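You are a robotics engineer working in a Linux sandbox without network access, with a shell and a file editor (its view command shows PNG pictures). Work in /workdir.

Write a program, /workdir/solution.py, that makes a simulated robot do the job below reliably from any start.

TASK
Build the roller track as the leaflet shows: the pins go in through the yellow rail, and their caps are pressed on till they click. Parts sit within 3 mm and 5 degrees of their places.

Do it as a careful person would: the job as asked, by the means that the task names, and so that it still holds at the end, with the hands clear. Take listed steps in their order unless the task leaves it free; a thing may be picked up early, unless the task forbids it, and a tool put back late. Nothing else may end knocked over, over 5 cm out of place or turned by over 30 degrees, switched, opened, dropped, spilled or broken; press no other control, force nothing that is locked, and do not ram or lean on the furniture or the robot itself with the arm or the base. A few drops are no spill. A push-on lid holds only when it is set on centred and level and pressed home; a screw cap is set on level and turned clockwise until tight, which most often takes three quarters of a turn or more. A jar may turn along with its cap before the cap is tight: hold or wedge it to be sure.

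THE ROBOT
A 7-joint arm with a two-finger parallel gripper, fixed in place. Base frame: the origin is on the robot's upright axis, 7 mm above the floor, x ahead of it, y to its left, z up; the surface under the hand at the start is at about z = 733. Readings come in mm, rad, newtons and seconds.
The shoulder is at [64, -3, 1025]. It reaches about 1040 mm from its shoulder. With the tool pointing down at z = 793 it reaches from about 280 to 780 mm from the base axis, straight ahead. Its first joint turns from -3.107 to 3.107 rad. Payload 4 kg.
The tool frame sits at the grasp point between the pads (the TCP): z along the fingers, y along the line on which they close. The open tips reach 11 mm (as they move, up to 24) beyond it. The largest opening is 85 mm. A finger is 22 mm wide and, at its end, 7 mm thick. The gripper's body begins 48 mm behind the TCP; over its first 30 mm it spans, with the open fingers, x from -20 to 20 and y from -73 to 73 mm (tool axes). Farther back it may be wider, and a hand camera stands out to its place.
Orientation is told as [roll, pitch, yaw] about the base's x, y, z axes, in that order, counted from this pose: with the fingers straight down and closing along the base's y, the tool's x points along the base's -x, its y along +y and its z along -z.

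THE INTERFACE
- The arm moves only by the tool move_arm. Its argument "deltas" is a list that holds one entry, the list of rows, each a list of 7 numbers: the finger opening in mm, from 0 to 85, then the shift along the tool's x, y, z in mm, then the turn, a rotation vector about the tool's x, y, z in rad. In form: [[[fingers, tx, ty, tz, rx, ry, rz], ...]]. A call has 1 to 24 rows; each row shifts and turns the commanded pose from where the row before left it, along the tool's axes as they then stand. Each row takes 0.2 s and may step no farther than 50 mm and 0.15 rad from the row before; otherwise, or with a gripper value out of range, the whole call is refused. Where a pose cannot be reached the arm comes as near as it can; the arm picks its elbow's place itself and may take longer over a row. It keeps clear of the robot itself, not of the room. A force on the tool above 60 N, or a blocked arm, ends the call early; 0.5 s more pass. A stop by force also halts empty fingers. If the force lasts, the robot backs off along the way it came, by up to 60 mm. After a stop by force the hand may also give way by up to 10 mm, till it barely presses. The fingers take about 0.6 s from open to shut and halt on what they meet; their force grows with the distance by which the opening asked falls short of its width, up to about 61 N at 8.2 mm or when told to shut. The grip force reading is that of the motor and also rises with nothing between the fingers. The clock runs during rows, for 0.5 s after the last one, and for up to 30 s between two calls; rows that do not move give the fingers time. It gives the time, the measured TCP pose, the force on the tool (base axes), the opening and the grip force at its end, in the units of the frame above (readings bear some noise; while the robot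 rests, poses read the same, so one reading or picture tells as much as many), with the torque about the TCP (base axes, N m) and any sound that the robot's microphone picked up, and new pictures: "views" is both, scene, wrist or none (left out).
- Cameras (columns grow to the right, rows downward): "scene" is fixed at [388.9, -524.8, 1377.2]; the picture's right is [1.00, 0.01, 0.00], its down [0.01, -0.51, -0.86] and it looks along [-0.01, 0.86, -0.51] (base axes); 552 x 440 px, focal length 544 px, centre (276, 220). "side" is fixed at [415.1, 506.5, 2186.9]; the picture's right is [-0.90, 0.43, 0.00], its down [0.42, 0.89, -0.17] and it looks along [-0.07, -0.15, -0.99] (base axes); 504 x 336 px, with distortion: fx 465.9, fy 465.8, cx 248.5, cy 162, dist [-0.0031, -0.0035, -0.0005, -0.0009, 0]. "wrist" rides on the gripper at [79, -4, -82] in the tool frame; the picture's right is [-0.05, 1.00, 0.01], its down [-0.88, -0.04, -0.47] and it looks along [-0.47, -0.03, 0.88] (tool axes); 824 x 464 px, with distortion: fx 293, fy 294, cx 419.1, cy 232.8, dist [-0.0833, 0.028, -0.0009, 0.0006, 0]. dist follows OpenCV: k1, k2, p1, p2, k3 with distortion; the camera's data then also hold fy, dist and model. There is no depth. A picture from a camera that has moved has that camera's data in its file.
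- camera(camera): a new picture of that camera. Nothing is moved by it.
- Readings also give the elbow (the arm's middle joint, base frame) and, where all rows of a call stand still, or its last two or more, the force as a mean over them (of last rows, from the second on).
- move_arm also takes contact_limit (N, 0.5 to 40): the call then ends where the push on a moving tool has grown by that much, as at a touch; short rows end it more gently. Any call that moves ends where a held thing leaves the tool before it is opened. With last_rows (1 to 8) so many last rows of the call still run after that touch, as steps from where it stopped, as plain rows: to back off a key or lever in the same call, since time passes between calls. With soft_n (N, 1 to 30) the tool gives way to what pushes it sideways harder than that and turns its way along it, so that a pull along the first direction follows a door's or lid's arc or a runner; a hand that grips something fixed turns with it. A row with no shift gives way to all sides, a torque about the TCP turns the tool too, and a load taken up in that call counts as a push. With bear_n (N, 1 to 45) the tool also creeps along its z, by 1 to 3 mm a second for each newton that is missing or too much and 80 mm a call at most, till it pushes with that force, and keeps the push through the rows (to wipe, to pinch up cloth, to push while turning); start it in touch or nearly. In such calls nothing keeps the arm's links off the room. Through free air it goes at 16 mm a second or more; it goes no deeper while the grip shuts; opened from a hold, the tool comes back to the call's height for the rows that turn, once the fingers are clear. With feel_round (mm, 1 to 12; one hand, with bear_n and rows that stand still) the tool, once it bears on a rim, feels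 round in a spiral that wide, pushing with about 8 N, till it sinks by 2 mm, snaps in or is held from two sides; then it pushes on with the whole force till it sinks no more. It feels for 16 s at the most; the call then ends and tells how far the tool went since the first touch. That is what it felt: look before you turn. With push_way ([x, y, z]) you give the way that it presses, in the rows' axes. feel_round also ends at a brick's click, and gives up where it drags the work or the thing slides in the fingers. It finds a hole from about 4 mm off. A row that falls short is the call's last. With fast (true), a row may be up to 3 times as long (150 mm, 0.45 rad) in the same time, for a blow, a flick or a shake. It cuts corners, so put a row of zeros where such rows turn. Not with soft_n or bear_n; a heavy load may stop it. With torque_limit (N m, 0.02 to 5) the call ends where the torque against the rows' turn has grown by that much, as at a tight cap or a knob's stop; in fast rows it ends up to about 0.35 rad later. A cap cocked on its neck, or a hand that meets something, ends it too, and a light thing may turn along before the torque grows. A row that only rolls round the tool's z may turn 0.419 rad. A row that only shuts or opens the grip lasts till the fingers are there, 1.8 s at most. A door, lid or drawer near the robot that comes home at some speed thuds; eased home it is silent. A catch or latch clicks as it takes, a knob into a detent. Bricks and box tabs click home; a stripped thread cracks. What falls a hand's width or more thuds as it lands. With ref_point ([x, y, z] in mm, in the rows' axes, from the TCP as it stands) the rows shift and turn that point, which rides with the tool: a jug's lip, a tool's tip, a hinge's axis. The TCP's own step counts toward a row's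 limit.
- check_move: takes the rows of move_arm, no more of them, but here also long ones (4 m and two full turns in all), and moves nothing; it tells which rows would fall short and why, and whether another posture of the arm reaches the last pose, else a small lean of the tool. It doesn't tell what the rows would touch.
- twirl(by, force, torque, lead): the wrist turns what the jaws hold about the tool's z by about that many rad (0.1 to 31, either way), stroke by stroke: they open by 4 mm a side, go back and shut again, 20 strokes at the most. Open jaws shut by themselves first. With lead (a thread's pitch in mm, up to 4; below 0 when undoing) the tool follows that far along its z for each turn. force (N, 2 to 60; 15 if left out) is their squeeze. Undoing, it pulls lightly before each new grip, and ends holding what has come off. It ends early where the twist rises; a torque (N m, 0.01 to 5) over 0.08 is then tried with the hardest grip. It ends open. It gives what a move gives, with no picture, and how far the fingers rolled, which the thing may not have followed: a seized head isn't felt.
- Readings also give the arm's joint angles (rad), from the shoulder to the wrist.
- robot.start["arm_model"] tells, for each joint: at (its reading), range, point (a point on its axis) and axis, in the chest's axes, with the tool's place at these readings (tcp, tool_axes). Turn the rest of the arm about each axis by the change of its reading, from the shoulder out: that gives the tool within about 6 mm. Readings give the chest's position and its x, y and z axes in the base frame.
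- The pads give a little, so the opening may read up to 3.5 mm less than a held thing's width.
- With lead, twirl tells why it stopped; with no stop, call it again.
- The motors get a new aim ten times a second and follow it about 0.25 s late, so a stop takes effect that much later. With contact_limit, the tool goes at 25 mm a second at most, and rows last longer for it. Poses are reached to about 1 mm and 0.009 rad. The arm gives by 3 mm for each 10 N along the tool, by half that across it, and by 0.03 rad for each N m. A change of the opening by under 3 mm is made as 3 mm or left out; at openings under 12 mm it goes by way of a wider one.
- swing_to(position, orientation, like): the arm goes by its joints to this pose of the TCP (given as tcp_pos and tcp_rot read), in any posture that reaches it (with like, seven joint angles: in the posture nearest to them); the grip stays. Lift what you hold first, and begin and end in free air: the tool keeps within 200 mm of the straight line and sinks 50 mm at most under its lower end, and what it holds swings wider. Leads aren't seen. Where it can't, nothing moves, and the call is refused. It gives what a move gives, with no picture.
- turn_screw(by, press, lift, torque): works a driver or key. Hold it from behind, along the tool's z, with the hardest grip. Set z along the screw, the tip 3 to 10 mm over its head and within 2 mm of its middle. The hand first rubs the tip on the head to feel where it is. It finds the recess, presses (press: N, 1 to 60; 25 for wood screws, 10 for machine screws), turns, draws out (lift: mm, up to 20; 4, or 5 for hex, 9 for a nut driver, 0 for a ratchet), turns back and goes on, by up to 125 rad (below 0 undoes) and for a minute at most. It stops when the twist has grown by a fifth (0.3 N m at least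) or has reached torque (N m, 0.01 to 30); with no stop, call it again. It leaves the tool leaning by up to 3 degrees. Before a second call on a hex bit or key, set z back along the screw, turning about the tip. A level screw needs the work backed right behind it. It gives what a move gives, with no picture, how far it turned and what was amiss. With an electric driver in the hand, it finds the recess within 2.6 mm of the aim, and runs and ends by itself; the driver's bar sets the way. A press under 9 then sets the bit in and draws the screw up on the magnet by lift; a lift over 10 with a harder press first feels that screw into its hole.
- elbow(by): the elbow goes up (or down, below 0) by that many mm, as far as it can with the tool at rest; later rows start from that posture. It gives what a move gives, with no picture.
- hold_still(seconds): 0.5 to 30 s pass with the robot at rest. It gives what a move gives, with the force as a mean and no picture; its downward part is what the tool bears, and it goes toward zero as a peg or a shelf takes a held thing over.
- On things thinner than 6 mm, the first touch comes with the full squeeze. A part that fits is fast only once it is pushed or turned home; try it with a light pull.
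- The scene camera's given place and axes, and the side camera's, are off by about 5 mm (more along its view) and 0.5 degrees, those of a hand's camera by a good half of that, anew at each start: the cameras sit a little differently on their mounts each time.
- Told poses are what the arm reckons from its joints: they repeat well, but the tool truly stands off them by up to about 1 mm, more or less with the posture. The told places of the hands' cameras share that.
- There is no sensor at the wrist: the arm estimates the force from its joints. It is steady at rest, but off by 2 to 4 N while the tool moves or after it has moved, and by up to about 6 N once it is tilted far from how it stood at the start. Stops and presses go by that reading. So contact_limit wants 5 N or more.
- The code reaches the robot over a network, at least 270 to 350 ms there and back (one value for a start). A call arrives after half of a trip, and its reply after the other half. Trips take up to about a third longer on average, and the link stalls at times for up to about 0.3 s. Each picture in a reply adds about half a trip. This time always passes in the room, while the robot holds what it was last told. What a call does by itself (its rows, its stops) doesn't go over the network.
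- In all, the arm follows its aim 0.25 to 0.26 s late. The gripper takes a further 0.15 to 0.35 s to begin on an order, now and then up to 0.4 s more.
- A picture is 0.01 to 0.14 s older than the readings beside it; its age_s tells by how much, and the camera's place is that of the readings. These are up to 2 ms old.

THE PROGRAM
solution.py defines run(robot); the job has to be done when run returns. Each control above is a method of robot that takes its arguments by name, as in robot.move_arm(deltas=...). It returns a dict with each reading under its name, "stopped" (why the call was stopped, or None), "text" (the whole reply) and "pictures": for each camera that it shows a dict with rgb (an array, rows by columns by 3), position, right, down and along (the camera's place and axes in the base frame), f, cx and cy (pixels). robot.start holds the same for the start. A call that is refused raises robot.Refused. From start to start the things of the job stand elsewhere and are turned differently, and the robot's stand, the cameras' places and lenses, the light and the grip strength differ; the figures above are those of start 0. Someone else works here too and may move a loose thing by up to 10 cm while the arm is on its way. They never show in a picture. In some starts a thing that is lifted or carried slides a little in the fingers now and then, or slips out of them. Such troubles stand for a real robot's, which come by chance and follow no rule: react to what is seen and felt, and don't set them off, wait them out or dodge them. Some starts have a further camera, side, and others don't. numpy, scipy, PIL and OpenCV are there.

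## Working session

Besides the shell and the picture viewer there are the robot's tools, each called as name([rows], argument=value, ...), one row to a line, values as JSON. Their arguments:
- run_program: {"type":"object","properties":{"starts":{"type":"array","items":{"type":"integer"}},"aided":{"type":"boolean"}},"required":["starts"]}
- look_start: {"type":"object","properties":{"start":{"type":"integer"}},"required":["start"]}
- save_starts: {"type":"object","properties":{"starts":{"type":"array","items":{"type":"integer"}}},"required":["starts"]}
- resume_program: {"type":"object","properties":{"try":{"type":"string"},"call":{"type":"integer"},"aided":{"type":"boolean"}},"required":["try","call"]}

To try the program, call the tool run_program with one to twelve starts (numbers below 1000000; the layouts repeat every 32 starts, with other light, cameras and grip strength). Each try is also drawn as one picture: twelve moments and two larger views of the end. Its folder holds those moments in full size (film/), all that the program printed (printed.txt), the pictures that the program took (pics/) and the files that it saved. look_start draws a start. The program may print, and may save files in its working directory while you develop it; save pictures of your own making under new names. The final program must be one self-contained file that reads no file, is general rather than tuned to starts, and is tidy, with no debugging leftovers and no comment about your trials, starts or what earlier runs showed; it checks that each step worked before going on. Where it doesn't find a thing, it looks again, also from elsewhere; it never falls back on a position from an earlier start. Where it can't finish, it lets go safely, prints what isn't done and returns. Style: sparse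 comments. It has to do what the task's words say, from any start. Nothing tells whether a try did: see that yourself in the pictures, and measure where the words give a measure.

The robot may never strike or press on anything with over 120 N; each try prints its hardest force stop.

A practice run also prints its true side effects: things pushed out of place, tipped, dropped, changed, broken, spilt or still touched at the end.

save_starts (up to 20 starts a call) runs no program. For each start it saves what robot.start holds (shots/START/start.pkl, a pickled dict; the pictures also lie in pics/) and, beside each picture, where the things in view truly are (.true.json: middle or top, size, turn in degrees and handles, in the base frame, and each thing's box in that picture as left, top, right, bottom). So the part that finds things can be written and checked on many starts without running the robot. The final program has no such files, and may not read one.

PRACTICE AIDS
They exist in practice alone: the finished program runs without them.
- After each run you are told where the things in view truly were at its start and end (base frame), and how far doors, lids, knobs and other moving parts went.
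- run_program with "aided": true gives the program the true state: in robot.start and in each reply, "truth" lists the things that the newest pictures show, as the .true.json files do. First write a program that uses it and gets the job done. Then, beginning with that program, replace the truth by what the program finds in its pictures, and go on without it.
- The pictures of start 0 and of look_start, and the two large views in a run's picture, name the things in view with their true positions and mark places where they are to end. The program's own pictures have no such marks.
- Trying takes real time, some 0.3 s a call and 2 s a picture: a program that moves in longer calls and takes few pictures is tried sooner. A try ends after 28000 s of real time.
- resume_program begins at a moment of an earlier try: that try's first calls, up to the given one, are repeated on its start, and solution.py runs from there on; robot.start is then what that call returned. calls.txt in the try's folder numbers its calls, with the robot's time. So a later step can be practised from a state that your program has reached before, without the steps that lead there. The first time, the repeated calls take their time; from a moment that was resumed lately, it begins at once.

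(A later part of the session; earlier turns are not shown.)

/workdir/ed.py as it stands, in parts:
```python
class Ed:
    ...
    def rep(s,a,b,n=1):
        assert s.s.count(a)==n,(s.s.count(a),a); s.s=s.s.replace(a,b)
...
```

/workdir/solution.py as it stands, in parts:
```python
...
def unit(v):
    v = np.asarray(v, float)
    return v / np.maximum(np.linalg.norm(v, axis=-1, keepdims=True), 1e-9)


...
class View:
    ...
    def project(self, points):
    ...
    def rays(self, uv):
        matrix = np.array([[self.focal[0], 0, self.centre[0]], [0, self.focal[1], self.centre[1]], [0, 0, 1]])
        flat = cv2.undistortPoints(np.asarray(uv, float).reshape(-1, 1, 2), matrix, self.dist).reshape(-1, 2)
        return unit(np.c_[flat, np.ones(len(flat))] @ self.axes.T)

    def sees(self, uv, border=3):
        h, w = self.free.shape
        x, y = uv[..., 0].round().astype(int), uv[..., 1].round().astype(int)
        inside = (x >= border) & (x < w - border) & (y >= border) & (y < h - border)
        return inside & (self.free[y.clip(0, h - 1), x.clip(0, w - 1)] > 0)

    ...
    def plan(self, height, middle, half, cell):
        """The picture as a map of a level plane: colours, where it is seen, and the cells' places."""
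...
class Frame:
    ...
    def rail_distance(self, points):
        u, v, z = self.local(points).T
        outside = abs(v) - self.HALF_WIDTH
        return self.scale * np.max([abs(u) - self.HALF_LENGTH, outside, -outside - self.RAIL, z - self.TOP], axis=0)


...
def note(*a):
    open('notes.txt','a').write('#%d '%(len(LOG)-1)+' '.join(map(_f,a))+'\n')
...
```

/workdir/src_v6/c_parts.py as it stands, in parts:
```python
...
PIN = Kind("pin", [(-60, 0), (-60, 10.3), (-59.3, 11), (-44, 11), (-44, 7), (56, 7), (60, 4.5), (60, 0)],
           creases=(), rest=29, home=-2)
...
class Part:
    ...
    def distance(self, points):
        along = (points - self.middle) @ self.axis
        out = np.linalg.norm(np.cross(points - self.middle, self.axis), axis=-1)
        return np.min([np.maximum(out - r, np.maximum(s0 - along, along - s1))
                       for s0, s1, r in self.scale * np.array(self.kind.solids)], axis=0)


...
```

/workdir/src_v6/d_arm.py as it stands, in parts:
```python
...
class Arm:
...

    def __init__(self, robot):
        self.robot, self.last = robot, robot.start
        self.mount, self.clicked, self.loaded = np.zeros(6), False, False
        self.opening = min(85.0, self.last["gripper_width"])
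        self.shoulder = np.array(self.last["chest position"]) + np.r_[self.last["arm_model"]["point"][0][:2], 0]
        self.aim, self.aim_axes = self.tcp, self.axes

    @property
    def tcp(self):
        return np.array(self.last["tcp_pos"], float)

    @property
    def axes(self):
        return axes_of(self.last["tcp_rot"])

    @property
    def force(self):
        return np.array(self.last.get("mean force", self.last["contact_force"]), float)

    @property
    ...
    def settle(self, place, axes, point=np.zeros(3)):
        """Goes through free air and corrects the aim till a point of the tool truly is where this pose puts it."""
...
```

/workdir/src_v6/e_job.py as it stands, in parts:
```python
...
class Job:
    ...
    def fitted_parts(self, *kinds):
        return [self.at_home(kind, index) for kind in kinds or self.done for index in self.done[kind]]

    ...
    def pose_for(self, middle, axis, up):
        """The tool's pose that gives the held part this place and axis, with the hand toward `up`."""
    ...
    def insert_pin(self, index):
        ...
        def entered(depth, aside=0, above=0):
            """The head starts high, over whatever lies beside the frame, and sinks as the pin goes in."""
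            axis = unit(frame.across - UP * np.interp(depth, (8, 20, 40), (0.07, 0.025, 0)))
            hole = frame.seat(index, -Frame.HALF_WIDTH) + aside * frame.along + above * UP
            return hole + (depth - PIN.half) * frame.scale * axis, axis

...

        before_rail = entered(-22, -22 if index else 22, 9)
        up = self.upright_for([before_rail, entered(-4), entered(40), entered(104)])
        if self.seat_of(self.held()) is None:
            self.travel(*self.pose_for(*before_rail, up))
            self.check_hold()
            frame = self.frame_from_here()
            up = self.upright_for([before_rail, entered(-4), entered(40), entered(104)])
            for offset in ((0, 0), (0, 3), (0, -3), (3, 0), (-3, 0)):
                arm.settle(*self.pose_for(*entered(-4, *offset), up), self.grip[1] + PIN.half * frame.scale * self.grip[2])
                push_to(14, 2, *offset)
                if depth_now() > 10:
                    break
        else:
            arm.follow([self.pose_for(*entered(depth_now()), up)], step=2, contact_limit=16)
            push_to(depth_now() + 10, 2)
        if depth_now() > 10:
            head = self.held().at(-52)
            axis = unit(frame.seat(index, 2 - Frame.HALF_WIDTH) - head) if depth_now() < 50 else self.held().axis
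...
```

```bash
cd /workdir && cat src/b_frame.py src/c_parts.py src/c_tall.py
```

```text
def tint(rgb, hues, least_saturation):
    """0 to 1: how well colours lie within a range of hues (degrees) and are saturated."""
    hsv = cv2.cvtColor(np.ascontiguousarray(rgb, np.float32), cv2.COLOR_RGB2HSV)
    off = np.abs((hsv[..., 0] - np.mean(hues) + 180) % 360 - 180) - np.ptp(hues) / 2
    saturation = hsv[..., 1] * hsv[..., 2] / (hsv[..., 2] + 6)
    return np.clip(0.5 - off / 6, 0, 1) * np.clip(0.5 + (saturation - least_saturation) / 0.16, 0, 1)


def bars(yaw, cell, pieces):
    """A kernel of rectangles (along, across, length, width, weight), each averaging what it covers."""
    half = int(max(np.hypot(abs(u) + a / 2, abs(v) + b / 2) for u, v, a, b, _ in pieces) / cell) + 1
    x, y = np.meshgrid(*[np.arange(-half, half + 1) * cell] * 2)
    along, across = x * np.cos(yaw) + y * np.sin(yaw), y * np.cos(yaw) - x * np.sin(yaw)
    kernel = np.zeros(x.shape, np.float32)
    for u, v, length, width, weight in pieces:
        cover = (np.clip(0.5 + (length / 2 - np.abs(along - u)) / cell, 0, 1)
                 * np.clip(0.5 + (width / 2 - np.abs(across - v)) / cell, 0, 1))
        kernel += weight * cover / cover.sum()
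    return kernel


def sweep(image, yaw, cell, pieces):
    return cv2.filter2D(image.astype(np.float32), -1, bars(yaw, cell, pieces), borderType=cv2.BORDER_CONSTANT)


# ---------------------------------------------------------------- the frame

class Frame:
    """Middle of the holes, heading and size. `along` follows the rails, `across` runs yellow to blue."""
    PITCH, HALF_LENGTH, HALF_WIDTH, RAIL, TOP, BORE, HEIGHT = 56, 115, 46, 5, 12, 7.5, 46

    def __init__(self, x):
        self.x = np.array(x[:5], float)
        self.middle, self.yaw, self.scale = self.x[:3], x[3], x[4]
        self.along, self.across = level(self.yaw), level(self.yaw + np.pi / 2)
        self.axes = np.array([self.along, self.across, UP])
        self.table = x[2] - self.HEIGHT * self.scale

    def seat(self, index, across=0.0):
        return self.middle + self.scale * ((index - 1.5) * self.PITCH * self.along + across * self.across)

    def local(self, points):
        return (points - self.middle) @ self.axes.T / self.scale

    def world(self, points):
        return self.middle + self.scale * np.asarray(points, float) @ self.axes

    def hides(self, points, eye):
        """Which points lie behind a rail, or in the core of a seat."""
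        points, eye = self.local(points), self.local(eye)
        u, v, z = np.abs(points.T)
        hidden = (u < self.HALF_LENGTH) & (v < self.HALF_WIDTH) & (np.hypot(u % self.PITCH - self.PITCH / 2, z) < 10)
        for v in np.outer([-1, 1], [self.HALF_WIDTH, self.HALF_WIDTH - self.RAIL]).ravel():
            share = (v - points[:, 1:2]) / (eye[1] - points[:, 1:2] + 1e-9)
            u, _, z = (points + share * (eye - points)).T
            hidden |= (np.abs(share[:, 0] - 0.5) < 0.5) & (np.abs(u) < self.HALF_LENGTH) & (z < self.TOP + 1)
        return hidden

    def distance(self, points):
        """To the block that the finished track fills."""
        u, v, z = self.local(points).T
        return self.scale * np.max([abs(u) - self.HALF_LENGTH, abs(v) - self.HALF_WIDTH, z - 17], axis=0)

    def rail_distance(self, points):
        u, v, z = self.local(points).T
        outside = abs(v) - self.HALF_WIDTH
        return self.scale * np.max([abs(u) - self.HALF_LENGTH, outside, -outside - self.RAIL, z - self.TOP], axis=0)


def frame_outline():
    """Points on the rails' edges with their two faces' normals, and on the rims of the holes."""
    x, y, z = np.eye(3)
    lines, rims = [], []
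    for side in (-1, 1):
        middle = side * (Frame.HALF_WIDTH - Frame.RAIL / 2)
        for face in (-1, 1):
            v = middle + face * Frame.RAIL / 2
            lines += [((u, v, Frame.TOP), z, face * y) for u in np.linspace(-113, 113, 40)]
            lines += [((end * Frame.HALF_LENGTH, v, h), end * x, face * y)
                      for end in (-1, 1) for h in np.linspace(10, -26, 12)]
        lines += [((end * Frame.HALF_LENGTH, middle + v, Frame.TOP), z, end * x) for end in (-1, 1) for v in (-1, 1)]
        for u in (np.arange(4) - 1.5) * Frame.PITCH:
            for a in np.linspace(0, 2 * np.pi, 16, endpoint=False):
                rims += [((u + r * np.cos(a), middle + v, r * np.sin(a)), (-np.sin(a), 0, np.cos(a)), (u, middle, 0))
                         for v, r in HOLE_RINGS]
    return np.array(lines).transpose(1, 0, 2), np.array(rims).transpose(1, 0, 2)


HOLE_RINGS = [(-2.5, Frame.BORE + 1), (-1.5, Frame.BORE), (1.5, Frame.BORE), (2.5, Frame.BORE + 1)]
FRAME_LINES, FRAME_RIMS = frame_outline()


def frame_model(empty=range(4)):
    """Edge model of the frame with the holes of its empty seats; x[5:], if given, is the camera's mount."""
    (corners, face_a, face_b), (rims, round_rims, middles) = FRAME_LINES, FRAME_RIMS
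    outline = np.vstack([corners, rims])

    def model(x, view, full):
        frame = Frame(x)
        points = frame.world(outline)
        if len(x) > 5:
            points = view.as_if_mounted(points, x[5:])
        if not full:
            return points
        eye = frame.local(view.eye)
        shown = (((eye - corners) * face_a).sum(1) > 0) != (((eye - corners) * face_b).sum(1) > 0)
        rays = unit(rims - eye)
        clear = (np.abs(rays[:, 1]) > 0.42) & np.isin(np.round(middles[:, 0] / Frame.PITCH + 1.5), list(empty))
        for v, r in HOLE_RINGS:
            through = rims - middles + rays * ((middles - rims)[:, 1:2] + v) / (rays[:, 1:2] + 1e-9)
            clear &= np.hypot(through[:, 0], through[:, 2]) < r + 0.01
        return points, np.vstack([np.cross(face_a, face_b), round_rims]) @ frame.axes, np.r_[shown, clear]

    return model


def rail_colours(rgb):
    return np.stack([tint(rgb, (27, 72), 0.52), tint(rgb, (196, 255), 0.38)], -1)


def rail_shade(rgb):
    return 10 * rail_colours(rgb).max(-1)


def spot_frames(view, middle=(0, 0), half=900):
    """Guesses for a yellow and a blue wall side by side, best first."""
    cell, scale = 4.0, 0.96
    walls = np.ones(2)
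    for height in (51, 41):
        rgb, seen, places = view.plan(TOLD_TABLE + height, middle, half, cell)
        walls = np.minimum(walls, cv2.dilate(rail_colours(rgb) * seen[..., None], np.ones((3, 3))))
    best, best_yaw = np.zeros(seen.shape), np.zeros(seen.shape)
    for yaw in rad(np.arange(0, 360, 5)):
        scores = [sweep(walls[..., k], yaw, cell, [(0, v, 225, 5, 1), (135, v, 25, 8, -0.3), (-135, v, 25, 8, -0.3),
                                                   (0, -v, 225, 5, -0.5), (0, 3 * v, 225, 5, -0.5)])
                  for k, v in enumerate((-42, 42))]
        score = np.sqrt(np.maximum(scores[0], 0) * np.maximum(scores[1], 0))
        best_yaw[score > best] = yaw
        best = np.maximum(best, score)
    smooth = cv2.GaussianBlur(best, (0, 0), 1.5)
    peaks = np.argwhere((smooth == ndimage.maximum_filter(smooth, 41)) & (best > 0.4))
    return [Frame(np.r_[places[i, j, :2], TOLD_TABLE + Frame.HEIGHT * scale, best_yaw[i, j], scale])
            for i, j in sorted(peaks, key=lambda peak: -best[tuple(peak)])[:2]]


# ---------------------------------------------------------------- the parts

class Kind:
    """A turned part. Its profile (place on the axis, radius) ends at the end that leads when it is fitted."""

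    def __init__(self, name, profile, creases, rest, home):
        self.name, self.rest, self.home = name, rest, home
        self.profile = np.array(profile, float)
        self.half, self.radius = self.profile.max(0)
        normals = unit(np.diff(self.profile, axis=0))[:, ::-1] * [-1, 1]
        self.rings = np.array([(s, r, a, *normals[i - 1], *normals[i], i in creases)
                               for i, (s, r) in enumerate(self.profile) if r > 0
                               for a in np.linspace(0, 2 * np.pi, int(2.4 * r), endpoint=False)]).T
        self.sides = np.array([(s, r) for (s0, r), (s1, r1) in zip(self.profile, self.profile[1:]) if r == r1 and s1 > s0
                               for s in np.linspace(s0 + 1.5, s1 - 1.5, int(2 * np.sqrt(s1 - s0)))]).T
        self.solids = [(s0, s1, r) for (s0, r), (s1, r1) in zip(self.profile, self.profile[1:]) if r == r1 and s1 > s0]

    def model(self, part, view, full):
        """A part's edge points; in full also their tangents and which of them show."""
        eye = (view.eye - part.middle) / part.scale
        toward = unit(eye - (eye @ part.axis) * part.axis)
        axes = np.array([part.axis, toward, np.cross(part.axis, toward)])
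        eye = axes @ eye
        grazing = np.arccos(np.minimum(self.sides[1] / max(eye[1], 1e-6), 1))
        s, r = np.hstack([self.rings[:2], self.sides, self.sides])
        a = np.r_[self.rings[2], grazing, -grazing]
        local = np.c_[s, r * np.cos(a), r * np.sin(a)]
        points = part.middle + part.scale * local @ axes
        if not full:
            return points
        rays, n = unit(eye - local), self.rings.shape[1]
        outward = rays[:n, 1] * np.cos(a[:n]) + rays[:n, 2] * np.sin(a[:n])
        one, other = (self.rings[k] * rays[:n, 0] + self.rings[k + 1] * outward for k in (3, 5))
        crease = (self.rings[7] > 0) & (np.minimum(one, other) > 0.15)
        shown = np.r_[(one * other < 0) | crease, grazing > 0, grazing > 0]
        for distance in (0.7, 2, 4, 7, 11, 16):
            ahead = local + distance * rays
            for s0, s1, radius in self.solids:
                shown &= ~((ahead[:, 0] > s0) & (ahead[:, 0] < s1) & (np.hypot(*ahead[:, 1:].T) < radius - 0.01))
        tangents = np.c_[0 * a, -np.sin(a), np.cos(a)]
        tangents[n:] = 1, 0, 0
        shown[:n] &= np.abs((tangents * rays).sum(1))[:n] < 0.92
        return points, tangents @ axes, shown


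ROLLER = Kind("roller", [(-40, 0), (-40, 11), (-39, 12), (-30, 12), (-30, 16), (-29, 17), (29, 17), (30, 16),
                         (30, 12), (39, 12), (40, 11), (40, 0)], creases=(3, 8), rest=36, home=0)
PIN = Kind("pin", [(-60, 0), (-60, 10.3), (-59.3, 11), (-44, 11), (-44, 7), (56, 7), (60, 4.5), (60, 0)],
           creases=(), rest=29, home=-2)
CAP = Kind("cap", [(-8, 0), (-8, 9.5), (-6.5, 11), (7.6, 11), (8, 10.6), (8, 7.9), (-4, 7.9), (-4, 0)],
           creases=(5,), rest=35, home=54.4)


class Part:
    def __init__(self, kind, middle, axis, scale, support=0.0):
        self.kind, self.middle, self.axis, self.scale, self.support = kind, middle, axis, scale, support
        self.yaw, self.slope = heading(axis), np.arctan2(axis[2], np.hypot(*axis[:2]))

    def at(self, along):
        return self.middle + along * self.scale * self.axis

    def flipped(self):
        return Part(self.kind, self.middle, -self.axis, self.scale, self.support)

    def moved(self, shift, rotvec=(0, 0, 0), pivot=0):
        """After a shift, and a turn about a place on its axis."""
        axis = turn(rotvec) @ self.axis
        return Part(self.kind, self.at(pivot) + shift - pivot * self.scale * axis, axis, self.scale)

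    def fitted(self, views, frame, slack=(2, 2, 2, 0.04, 0.02), searches=1, pivot=0, ways=None):
        """Fitted to the views by shifts ahead, aside and up, and by turns in heading and slope."""
        ways = turn(-self.yaw * UP) if ways is None else ways

        def changed(change):
            return self.moved(change[:3] @ ways, change[3] * ways[2] + change[4] * ways[1], pivot)

        def model(change, view, full):
            if not full:
                return self.kind.model(changed(change), view, False)
            points, tangents, shown = self.kind.model(changed(change), view, True)
            return points, tangents, shown & ~frame.hides(points, view.eye)

        change, support = fit_edges(model, views, np.zeros(5), slack, searches)
        part = changed(change)
        part.support = support
        return part

    def has_its_colour(self, views):
        spine = np.linspace(self.at(-0.6 * self.kind.half), self.at(0.6 * self.kind.half), 9)
        rgb = np.vstack([view.colour(view.project(spine)) for view in views])
        return np.median(greyness(rgb)) > 0.3 if self.kind is PIN else np.median(redness(rgb)) > 0.17

    def distance(self, points):
        along = (points - self.middle) @ self.axis
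        out = np.linalg.norm(np.cross(points - self.middle, self.axis), axis=-1)
        return np.min([np.maximum(out - r, np.maximum(s0 - along, along - s1))
                       for s0, s1, r in self.scale * np.array(self.kind.solids)], axis=0)


def hollowness(cap, view):
    """A closed end is evenly shaded; a mouth is not, and is darker than the rim all round it."""
    side, (a, b) = level(cap.yaw + np.pi / 2), np.mgrid[-14:15, -14:15]
    rgb = view.colour(view.project(cap.at(CAP.half) + cap.scale * np.dstack([a, b]) @ [side, np.cross(cap.axis, side)]))
    core = np.hypot(a, b) < 6.5
    light, plane = np.log(rgb[core, 0] + 15), np.c_[a[core], b[core], np.ones(core.sum())]
    uneven = np.std(light - plane @ np.linalg.pinv(plane) @ light)
    red = cv2.blur(np.maximum(rgb[..., 0] - 0.7 * rgb[..., 1], 0) + 5, (3, 3))
    rim = np.min([np.rot90(np.maximum.accumulate(np.rot90(red, k)), -k) for k in range(4)], axis=0)
    return uneven + min(np.percentile(1 - (red / rim)[core], 85), 0.02)


def mouth_forward(cap, views, frame):
    """The cap with its axis toward its mouth."""
    facing = np.array([unit(view.eye - cap.middle) @ cap.axis * view.sees(view.project(cap.middle), 20) for view in views])
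    if facing.max() < -facing.min():
        cap, facing = cap.flipped(), -facing
    as_mouth = cap.fitted(views, frame)
    votes = [hollowness(as_mouth, view) for view, share in zip(views, facing) if share >= 0.65 * facing.max()]
    return as_mouth if np.median(votes) > 0.068 else cap.flipped().fitted(views, frame)


def redness(rgb):
    return (rgb[..., 0] - rgb[..., 1]) / (rgb[..., 0] + rgb[..., 1] + 15)


def greyness(rgb):
    return np.clip(2 - 5 * np.ptp(rgb, axis=-1) / (rgb.max(-1) + 10), 0, 1)


def cap_scores(rgb, cell):
    red = redness(rgb)
    beside = [sweep(red, yaw, cell, [(20, 0, 6, 14, 1)]) for yaw in rad(np.arange(0, 360, 45))]
    yield 0.0, sweep(red, 0, cell, [(0, 0, 13, 13, 1)]) - np.sort(beside, axis=0)[-2]


def roller_scores(rgb, cell):
    red, light = redness(rgb), np.log(rgb[..., 0] + 20)
    for yaw in rad(np.arange(0, 180, 10)):
        body = sweep(red, yaw, cell, [(0, 0, 52, 26, 1)] + [(0, v, 52, 7, -0.3) for v in (-25, 25)]
                     + [(u, 0, 7, 26, -0.2) for u in (-38, 38)])
        hubs = sweep(light, yaw, cell, [(0, 0, 44, 16, 1)] + [(u, 0, 8, 16, -0.5) for u in (-34, 34)])
        yield yaw, body * np.clip(2 * hubs, 0, 1)


def pin_scores(rgb, cell):
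    """Bright steel shows as grey stripes that run along the pin and end with it."""
    light = cv2.GaussianBlur(np.log(rgb[..., 2] + 20), (0, 0), 1.2 / cell)
    dy, dx = np.gradient(light, cell)
    grey = greyness(rgb)
    for yaw in rad(np.arange(0, 180, 5)):
        slope = sweep(dy * np.cos(yaw) - dx * np.sin(yaw), yaw, cell, [(0, 0, 24, 2, 1)])
        rising, falling = (sweep(np.maximum(sign * slope, 0), yaw, cell, [(0, -3 * sign, 2, 8, 1)]) for sign in (1, -1))
        stripe = np.sqrt(np.maximum(np.minimum(rising, falling), 0)) * grey
        yield yaw, sweep(stripe, yaw, cell, [(0, 0, 105, 5, 1)] + [(u, 0, 20, 5, -0.35) for u in (-72, 72)])


SCORES = {ROLLER: roller_scores, PIN: pin_scores, CAP: cap_scores}


def spot(kind, view, frame, near=None):
    """Guesses (score, middle, heading) for parts of this kind, best first."""
    height, cell = frame.table + kind.rest * frame.scale, 2.0
    above = view.eye[2] - height
    rgb, seen, places = view.plan(height, view.eye if near is None else near, 1.3 * above + 60 if near is None else 130, cell)
    if not seen.any():
        return []
    rgb[~seen] = np.median(rgb[seen], axis=0)
    best, best_yaw = np.zeros(seen.shape), np.zeros(seen.shape)
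    for yaw, score in SCORES[kind](rgb, cell):
        best_yaw[score > best] = yaw
        best = np.maximum(best, score)
    best *= ndimage.binary_erosion(seen, iterations=3) & (np.linalg.norm(places - view.eye, axis=2) < 1.7 * above)
    peaks = np.argwhere((best == ndimage.maximum_filter(best, 13)) & (best > 0.13))
    return sorted(((best[i, j], places[i, j], best_yaw[i, j]) for i, j in peaks), key=lambda guess: -guess[0])


def identify(kind, guess, views, frame):
    """The part that best explains a guess from the first view: on its rest, else wherever it may have fallen."""
    _, middle, yaw = guess
    eye = views[0].eye
    yaws = yaw + rad({ROLLER: [0], PIN: [0, 180], CAP: [0, 45, 90, 135]}[kind])

    def trials(heights, ways):
        return [Part(kind, eye + (middle - eye) * (frame.table + height * frame.scale - eye[2]) / (middle - eye)[2],
                     sloping(*way), frame.scale) for height in heights for way in ways]

    def best_of(parts, slope_slack, so_far=()):
        slack = 5, 5, 4, 3 / kind.half, slope_slack
        return max([*so_far] + [part.fitted(views, frame, slack, 2) for part in parts], key=lambda part: part.support)

    best = best_of(trials((kind.rest, kind.rest - 8), [(way, 0) for way in yaws]), 0.025)
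    if best.support < 0.68:
        ways = [(way, slope) for way in yaws for slope in (0, 0.3, -0.3)]
        if kind is CAP:
            ways += [(0, np.pi / 2), (0, -np.pi / 2)]
        best = best_of(trials((11, 23, 36, 50, 65), ways), 0.12, [best])
        shifts = np.array([-0.6, -0.3, 0, 0.3, 0.6]) * kind.half
        best = best_of([part.moved(shift * part.axis) for part in (best, best.flipped()) for shift in shifts],
                       0.06, [best])
    return best


def with_tip_seen(pin, view, pivot, side):
    """A held pin, tipped till its end lies where its steel gives way to the yellow of the rail behind it."""
    pins = [pin.moved(0, droop * side, pivot) for droop in rad(np.arange(26, -12, -0.2))]
    ends = [tipped.at(56) + 7 * pin.scale * np.cross(tipped.axis, side) for tipped in pins]
    yellow = rail_colours(view.colour(view.project([ends])))[0, :, 0]
    rise = ndimage.gaussian_filter1d(yellow, 4, order=1) * (1 - np.cumsum(yellow) / 50)
    return pins[rise.argmax()] if rise.max() > 0.05 else pin


def find_in_hand(before, view, frame):
    """A held part as it sits now. It may have slid up or down between the fingers, or turned there."""
    kind, views = before.kind, [view]
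    pivot = (view.tcp + 18 * view.tool[:, 2] - before.middle) @ before.axis / before.scale
    side = unit(np.cross(before.axis, view.tool[:, 2]))
    ways = np.array([before.axis, side, np.cross(before.axis, side)])
    slack = (0.4, 0.7, 3, 0.03, 0.05) if kind is PIN else (0.4, 0.7, 3, 0.01, 0.15)

    def settled(part):
        parts = [with_tip_seen(part, view, pivot, side), part] if kind is PIN else [part]
        parts = [part.fitted(views, frame, (0.5, 0.5, 0.3, 0.01, 0.02), 0, pivot, ways) for part in parts]
        return parts[0] if parts[0].support > parts[-1].support - 0.1 else parts[-1]

    def best_of(parts, so_far, margin):
        part = max((settled(part.fitted(views, frame, slack, 2, pivot, ways)) for part in parts),
                   key=lambda part: part.support * part.has_its_colour(views))
        return part if part.support > so_far.support * so_far.has_its_colour(views) + margin else so_far

    best = best_of([before], settled(before), 0.06)
    if best.support < 0.6:
        angles = {CAP: range(-90, 90, 20), PIN: (0, 15, 30), ROLLER: (-25, 0, 25)}[kind]
        best = best_of([before.moved(-lift * view.tool[:, 2], angle * side, pivot)
                        for lift in range(0, 60, 7) for angle in rad(angles)], best, 0.12)
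    return best


# ---------------------------------------------------------------- the leaflet

def triangulate(views):
    """Places of the marks that two of the views have in common."""
    sift = cv2.SIFT_create(900)
    marks = [sift.detectAndCompute(view.rgb.mean(2).astype(np.uint8), view.free) for view in views]
    marks = [(view, view.rays([k.pt for k in keys]), codes) for view, (keys, codes) in zip(views, marks) if len(keys) > 1]
    points = [np.zeros((0, 3))]
    for (a, rays_a, codes_a), (b, rays_b, codes_b) in combinations(marks, 2):
        pairs = [(m.queryIdx, m.trainIdx) for m, n in cv2.BFMatcher().knnMatch(codes_a, codes_b, 2)
                 if m.distance < 0.85 * n.distance]
        if pairs:
            p, q, base = rays_a[np.array(pairs)[:, 0]], rays_b[np.array(pairs)[:, 1]], b.eye - a.eye
            normal = np.cross(p, q)
            spread = (normal ** 2).sum(1) + 1e-9
            depth = (np.cross(base, q) * normal).sum(1) / spread
            points.append((a.eye + p * depth[:, None])[(spread > 0.03) & (depth > 60) & (np.abs(unit(normal) @ base) < 1.5)])
    return np.vstack(points)


class Leaflet:
    """The leaning sheet and the room behind it, found as a plane of print that rises over the table."""

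    def __init__(self, views, frame):
        points = triangulate(views)
        points = points[(points[:, 2] > frame.table + 15) & (np.linalg.norm(points - frame.middle, axis=1) < 650)]
        tall = points[points[:, 2] > frame.table + 65]
        self.found, self.normals, self.limits = False, np.array([UP]), np.array([frame.table - 100])
        if len(tall) < 20:
            return
        a, b, c = tall[np.random.default_rng(0).integers(len(tall), size=(3, 400))]
        normals = unit(np.cross(b - a, c - a))
        votes = (np.abs(tall @ normals.T - (normals * a).sum(1)) < 3).sum(0) * (np.hypot(*normals[:, :2].T) > 0.5)
        if votes.max() < 15:
            return
        sheet = points[np.abs((points - a[votes.argmax()]) @ normals[votes.argmax()]) < 3]
        front = np.linalg.eigh(np.cov(sheet.T))[1][:, 0]
        front *= np.sign((frame.middle - sheet.mean(0)) @ front)
        side = unit(np.cross(UP, front))
        left, right = np.percentile(sheet @ side, [0.3, 99.7])
        self.found, self.normals = True, np.array([front, side, -side, UP])
        self.limits = np.array([np.mean(sheet @ front), right + 30, 30 - left, frame.table + 300])

    def distance(self, points):
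        return (points @ self.normals.T - self.limits).max(-1)

    def hides(self, point, eye):
        return self.distance(np.linspace(point, eye, 30)).min() < 4
```

```bash
cd /workdir && for s in 312 344; do echo == $s; grep -n -B7 -A6 SETBACK runs/038_start$s/notes.txt | cut -c1-230; done
```

```text
== 312
109-#396 round 12.64 now [0.48 -4.0 0.32] gap 0.11 [-22.6 1.6 4.9] 20.40 SNAP
110-#400 home cap 2 [0.33 -0.73 0.00] 0.97
111-#407 seen cap [329.9 447.0 766.0] (<332,444,766.5 y161 s-0 @0.83> <349,492,766.6 y162 s0 @0.88>)
112-#409 pick cap <332,444,766.9 y161 s-0 @0.83> 0.80
113-#409 grasp [161.3 0.00 0.14] 0
114-#412 grip 20.40 20.68 40.70 [0.66 0.05 -0.71] [2.1 -1.7 1.4]
115-#416 hold cap [-0.18 1.1 8.0] 33.66 <404,326,807.0 y312 s34 @0.96> 19.90
116:#416 SETBACK the cap cannot be fitted as it is held
117-#422 put back <243,566,756.8 y236 s-0 @0.00> [0.00 0.00]
118-#431 seen cap [243.2 565.4 754.2] (<245,566,754.8 y55 s-0 @0.71> <348,492,765.6 y344 s1 @0.88>)
119-#433 pick cap <245,566,754.3 y235 s0 @0.88> 0.95
120-#433 grasp [-124.8 0.00 -0.38] 0
121-#439 grip 19.90 20.68 40.80 [-0.36 -0.38 -0.18] [1.1 -1.4 3.4]
122-#444 hold cap [-0.14 0.24 -0.08] -0.18 <405,325,799.0 y312 s-0 @0.84> 19.90
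== 344
62-#237 hold pin [0.04 0.25 0.44] 0.35 <516,172,791.4 y132 s-4 @0.88> 20.50
63-#240 pin in 14.02 (0 0) [-1.3 -0.21 -3.2]
64-#241 pin in 98.14 () [1.1 -0.22 -3.4]
65-#248 pushed 0.03 [-0.94 -9.3 -1.7]
66-#257 seen pin [188.0 514.5 761.1] (<193,511,754.6 y327 s-1 @0.68>)
67-#259 pick pin <193,511,754.7 y327 s-1 @0.63> 0.55
68-#259 grasp [-33.1 0.00 1.5] 0
69:#263 SETBACK the fingers met something beside the pin
70-#270 seen pin [192.8 510.5 754.6] (<193,511,754.1 y327 s-2 @0.68>)
71-#272 pick pin <193,511,754.0 y327 s-2 @0.71> 0.69
72-#272 grasp [-33.2 0.00 2.3] 0
73-#276 grip 12.70 13.17 65.20 [-0.25 -0.46 0.27] [0.28 -1.2 0.88]
74-#284 put back <156,447,760.9 y326 s-0 @0.00> [0.00 0.00]
75-#293 seen pin [156.1 446.6 760.4] (<157,446,760.2 y326 s0 @0.76>)
```

```bash
cd /workdir && cat > final.py <<'EOF'
import glob,re,ast
src=''.join(open(f).read() for f in sorted(glob.glob('/workdir/src/*.py')))
src=''.join(l for l in src.splitlines(True) if not l.strip().startswith('note('))
assert 'note(' not in src
open('/workdir/solution.py','w').write(src); tree=ast.parse(src)
# unused locals / names
for fn in ast.walk(tree):
    if isinstance(fn,ast.FunctionDef):
        st={n.id for n in ast.walk(fn) if isinstance(n,ast.Name) and isinstance(n.ctx,ast.Store)}|{a.arg for a in fn.args.args}
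        ld={n.id for n in ast.walk(fn) if isinstance(n,ast.Name) and isinstance(n.ctx,ast.Load)}
        u=st-ld-{'_','self'}
        if u: print('unused local',fn.name,u)
loads={n.id for n in ast.walk(tree) if isinstance(n,ast.Name) and isinstance(n.ctx,ast.Load)}|{n.attr for n in ast.walk(tree) if isinstance(n,ast.Attribute) and isinstance(n.ctx,ast.Load)}
for n in ast.walk(tree):
    if isinstance(n,(ast.FunctionDef,ast.ClassDef)) and n.name not in loads and n.name not in('run','__init__'): print('unused def',n.name)
    if isinstance(n,ast.Attribute) and isinstance(n.ctx,ast.Store) and n.attr not in loads: print('unused attr',n.attr)
    if isinstance(n,ast.Name) and isinstance(n.ctx,ast.Store) and n.id not in loads and n.id!='_': print('unused name',n.id)
    if isinstance(n,(ast.Import,ast.ImportFrom)):
        for a in n.names:
            if (a.asname or a.name) not in loads: print('unused import',a.name)
print(len(src.splitlines()),'lines; longest',max(map(len,src.splitlines())))
EOF
python3 final.py; grep -n "print(\|open(\|#" solution.py | cut -c1-150; awk 'length>122{print FILENAME": "FNR": "length}' solution.py
```

```text
unused def force
1531 lines; longest 127
16:# ---------------------------------------------------------------- geometry
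71:# ---------------------------------------------------------------- pictures
245:# ---------------------------------------------------------------- the frame
365:# ---------------------------------------------------------------- the parts
602:# ---------------------------------------------------------------- the leaflet
652:# ---------------------------------------------------------------- the arm
817:# ---------------------------------------------------------------- the job
862:    # ------------------------------------------------------------ getting about
901:    # ------------------------------------------------------------ finding things
997:            # A pin that lies apart from the row is off its rest and may roll away, so it comes first.
1067:    # ------------------------------------------------------------ holding things
1272:    # ------------------------------------------------------------ the three steps
1450:    # ------------------------------------------------------------ the whole
1495:                print(f"Setback: {trouble}")
1527:        print("The track is built: four rollers, four pins, and four caps that clicked.")
1530:        print(f"Not finished, as {trouble}. Still to be fitted: {left}.")
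solution.py: 478: 123
solution.py: 528: 126
solution.py: 618: 125
solution.py: 760: 124
solution.py: 1145: 127
solution.py: 1325: 123
```

```bash
cd /workdir && cat ed.py | head -30 && cat logger.py | head -40 && awk 'length>120{print FNR": "$0}' solution.py
```

```text
class Ed:
    def __init__(s,f): s.f='/workdir/src/'+f if '/' not in f else f; s.s=open(s.f).read()
    def rep(s,a,b,n=1):
        assert s.s.count(a)==n,(s.s.count(a),a); s.s=s.s.replace(a,b)
    def between(s,a,b,new):
        i=s.s.index(a); j=s.s.index(b,i); s.s=s.s[:i]+new+s.s[j:]
    def __enter__(s): return s
    def __exit__(s,t,*a):
        if t is None: open(s.f,'w').write(s.s)
import pickle, traceback, time as _time
np.set_printoptions(suppress=True,precision=2,linewidth=200)
KN={'mean force','time','tcp_pos','tcp_rot','contact_force','torque','gripper_width','gripper_force','stopped','text','pictures','joint angles','elbow','chest position','chest axes','truth',"joints allow a turn about the tool's z of",'stops so far','_call','_tag'}
class Logged:
    def __init__(s,r): s.r=r; s.log=[r.start]; s.start=r.start; s.Refused=r.Refused
    def __getattr__(s,n):
        def f(**k):
            L=getattr(s.r,n)(**k)
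            L['_call']=(n,k); L['_tag']='>'.join(fr.name for fr in traceback.extract_stack()[:-1] if fr.filename.endswith('solution.py') and fr.name not in('run','follow','<module>','build','take_step','fit_one','fit_held','g'))
            s.log.append(L)
            x={a:b for a,b in L.items() if a not in KN and (a,b)!=('heard','snap') and not a.startswith('stopped')}
            if x or L.get('stopped'): note('  !!',L['_tag'],str(L.get('stopped'))[:60],str(x)[:200] if x else '')
            return L
        return f
def _truth(part):
    for l in LOG[::-1][:6]:
        T=[np.array(t['centre']) for t in l.get('truth') or [] if t['name'].endswith(part.kind.name)]
        if T:
            e=min((part.middle-c for c in T),key=np.linalg.norm)
            if np.linalg.norm(e)<25: return ' err'+_f(turn(-part.yaw*UP)@e)
    return ''
def _f(a):
    if isinstance(a,Part): return '<%.0f,%.0f,%.1f y%.0f s%.0f @%.2f%s>'%(*a.middle,np.degrees(a.yaw)%360,np.degrees(a.slope),a.support,_truth(a))
    if isinstance(a,(float,np.floating)): return '%.2f'%a
    if isinstance(a,np.ndarray): return '['+' '.join(('%.2f' if abs(x)<1 else '%.1f')%x for x in a.ravel())+']'
    if isinstance(a,(list,tuple)): return '('+' '.join(map(_f,a))+')'
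    return str(a)
def note(*a):
    open('notes.txt','a').write('#%d '%(len(LOG)-1)+' '.join(map(_f,a))+'\n')
_run=run
def run(robot):
    global LOG
    r=Logged(robot); LOG=r.log
    try: _run(r)
    finally:
        print('calls',len(r.log),'pics',sum(len(l.get('pictures') or {}) for l in r.log),'time',r.log[-1].get('time'),'cpu',round(_time.process_time()))
        pickle.dump(r.log,open('log.pkl','wb'))
378:         self.sides = np.array([(s, r) for (s0, r), (s1, r1) in zip(self.profile, self.profile[1:]) if r == r1 and s1 > s0
478:     facing = np.array([unit(view.eye - cap.middle) @ cap.axis * view.sees(view.project(cap.middle), 20) for view in views])
528:     rgb, seen, places = view.plan(height, view.eye if near is None else near, 1.3 * above + 60 if near is None else 130, cell)
608:     marks = [(view, view.rays([k.pt for k in keys]), codes) for view, (keys, codes) in zip(views, marks) if len(keys) > 1]
618:             points.append((a.eye + p * depth[:, None])[(spread > 0.03) & (depth > 60) & (np.abs(unit(normal) @ base) < 1.5)])
712:             self.last = self.robot.move_arm(deltas=[chunk], **options, **({"views": views} if views and not rows else {}))
760:         droop = np.arccos(np.clip((span ** 2 + self.FOREARM ** 2 - self.UPPER_ARM ** 2) / (2 * span * self.FOREARM), -1, 1))
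1145:         gaps = [self.frame.rail_distance(fingers)] + [part.distance(fingers) for part in self.neighbours + self.fitted_parts()]
1325:                 arm.settle(*self.pose_for(*entered(-4, *offset), up), self.grip[1] + PIN.half * frame.scale * self.grip[2])
```

```bash
cd /workdir && cat > /tmp/e.py <<'EOF'
import sys; sys.path.insert(0,'/workdir')
from ed import Ed
with Ed('c_parts.py') as e:
    e.rep('''        self.sides = np.array([(s, r) for (s0, r), (s1, r1) in zip(self.profile, self.profile[1:]) if r == r1 and s1 > s0
                               for s in np.linspace(s0 + 1.5, s1 - 1.5, int(2 * np.sqrt(s1 - s0)))]).T
        self.solids = [(s0, s1, r) for (s0, r), (s1, r1) in zip(self.profile, self.profile[1:]) if r == r1 and s1 > s0]
''','''        self.solids = [(s0, s1, r) for (s0, r), (s1, r1) in zip(self.profile, self.profile[1:]) if r == r1 and s1 > s0]
        self.sides = np.array([(s, r) for s0, s1, r in self.solids
                               for s in np.linspace(s0 + 1.5, s1 - 1.5, int(2 * np.sqrt(s1 - s0)))]).T
''')
    e.rep('''    facing = np.array([unit(view.eye - cap.middle) @ cap.axis * view.sees(view.project(cap.middle), 20) for view in views])
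''','''    facing = np.array([unit(view.eye - cap.middle) @ cap.axis * view.sees(view.project(cap.middle), 20)
                       for view in views])
''')
    e.rep('''    rgb, seen, places = view.plan(height, view.eye if near is None else near, 1.3 * above + 60 if near is None else 130, cell)
''','''    middle, half = (view.eye, 1.3 * above + 60) if near is None else (near, 130)
    rgb, seen, places = view.plan(height, middle, half, cell)
''')
with Ed('c_tall.py') as e:
    e.rep('''    marks = [(view, view.rays([k.pt for k in keys]), codes) for view, (keys, codes) in zip(views, marks) if len(keys) > 1]
''','''    marks = [(view, view.rays([key.pt for key in keys]), codes)
             for view, (keys, codes) in zip(views, marks) if len(keys) > 1]
''')
    e.rep('''            points.append((a.eye + p * depth[:, None])[(spread > 0.03) & (depth > 60) & (np.abs(unit(normal) @ base) < 1.5)])
''','''            sound = (spread > 0.03) & (depth > 60) & (np.abs(unit(normal) @ base) < 1.5)
            points.append((a.eye + p * depth[:, None])[sound])
''')
with Ed('d_arm.py') as e:
    e.rep('''            self.last = self.robot.move_arm(deltas=[chunk], **options, **({"views": views} if views and not rows else {}))
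''','''            pictures = {"views": views} if views and not rows else {}
            self.last = self.robot.move_arm(deltas=[chunk], **options, **pictures)
''')
    e.rep('''        droop = np.arccos(np.clip((span ** 2 + self.FOREARM ** 2 - self.UPPER_ARM ** 2) / (2 * span * self.FOREARM), -1, 1))
''','''        cosine = (span ** 2 + self.FOREARM ** 2 - self.UPPER_ARM ** 2) / (2 * span * self.FOREARM)
        droop = np.arccos(np.clip(cosine, -1, 1))
''')
    e.rep('''    @property
    def force(self):
        return np.array(self.last.get("mean force", self.last["contact_force"]), float)

''','')
with Ed('e_job.py') as e:
    e.rep('''        gaps = [self.frame.rail_distance(fingers)] + [part.distance(fingers) for part in self.neighbours + self.fitted_parts()]
''','''        gaps = [self.frame.rail_distance(fingers)]
        gaps += [part.distance(fingers) for part in self.neighbours + self.fitted_parts()]
''')
    e.rep('''            for offset in ((0, 0), (0, 3), (0, -3), (3, 0), (-3, 0)):
                arm.settle(*self.pose_for(*entered(-4, *offset), up), self.grip[1] + PIN.half * frame.scale * self.grip[2])
''','''            tip = self.grip[1] + PIN.half * frame.scale * self.grip[2]
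            for offset in ((0, 0), (0, 3), (0, -3), (3, 0), (-3, 0)):
                arm.settle(*self.pose_for(*entered(-4, *offset), up), tip)
''')
with Ed('/workdir/logger.py') as e:
    e.rep("class Logged:","Arm.force=property(lambda s: np.array(s.last.get('mean force', s.last['contact_force']), float))\nclass Logged:")
EOF
python3 /tmp/e.py && python3 final.py && cp solution.py final_v1.py
```

```text
1535 lines; longest 120
```

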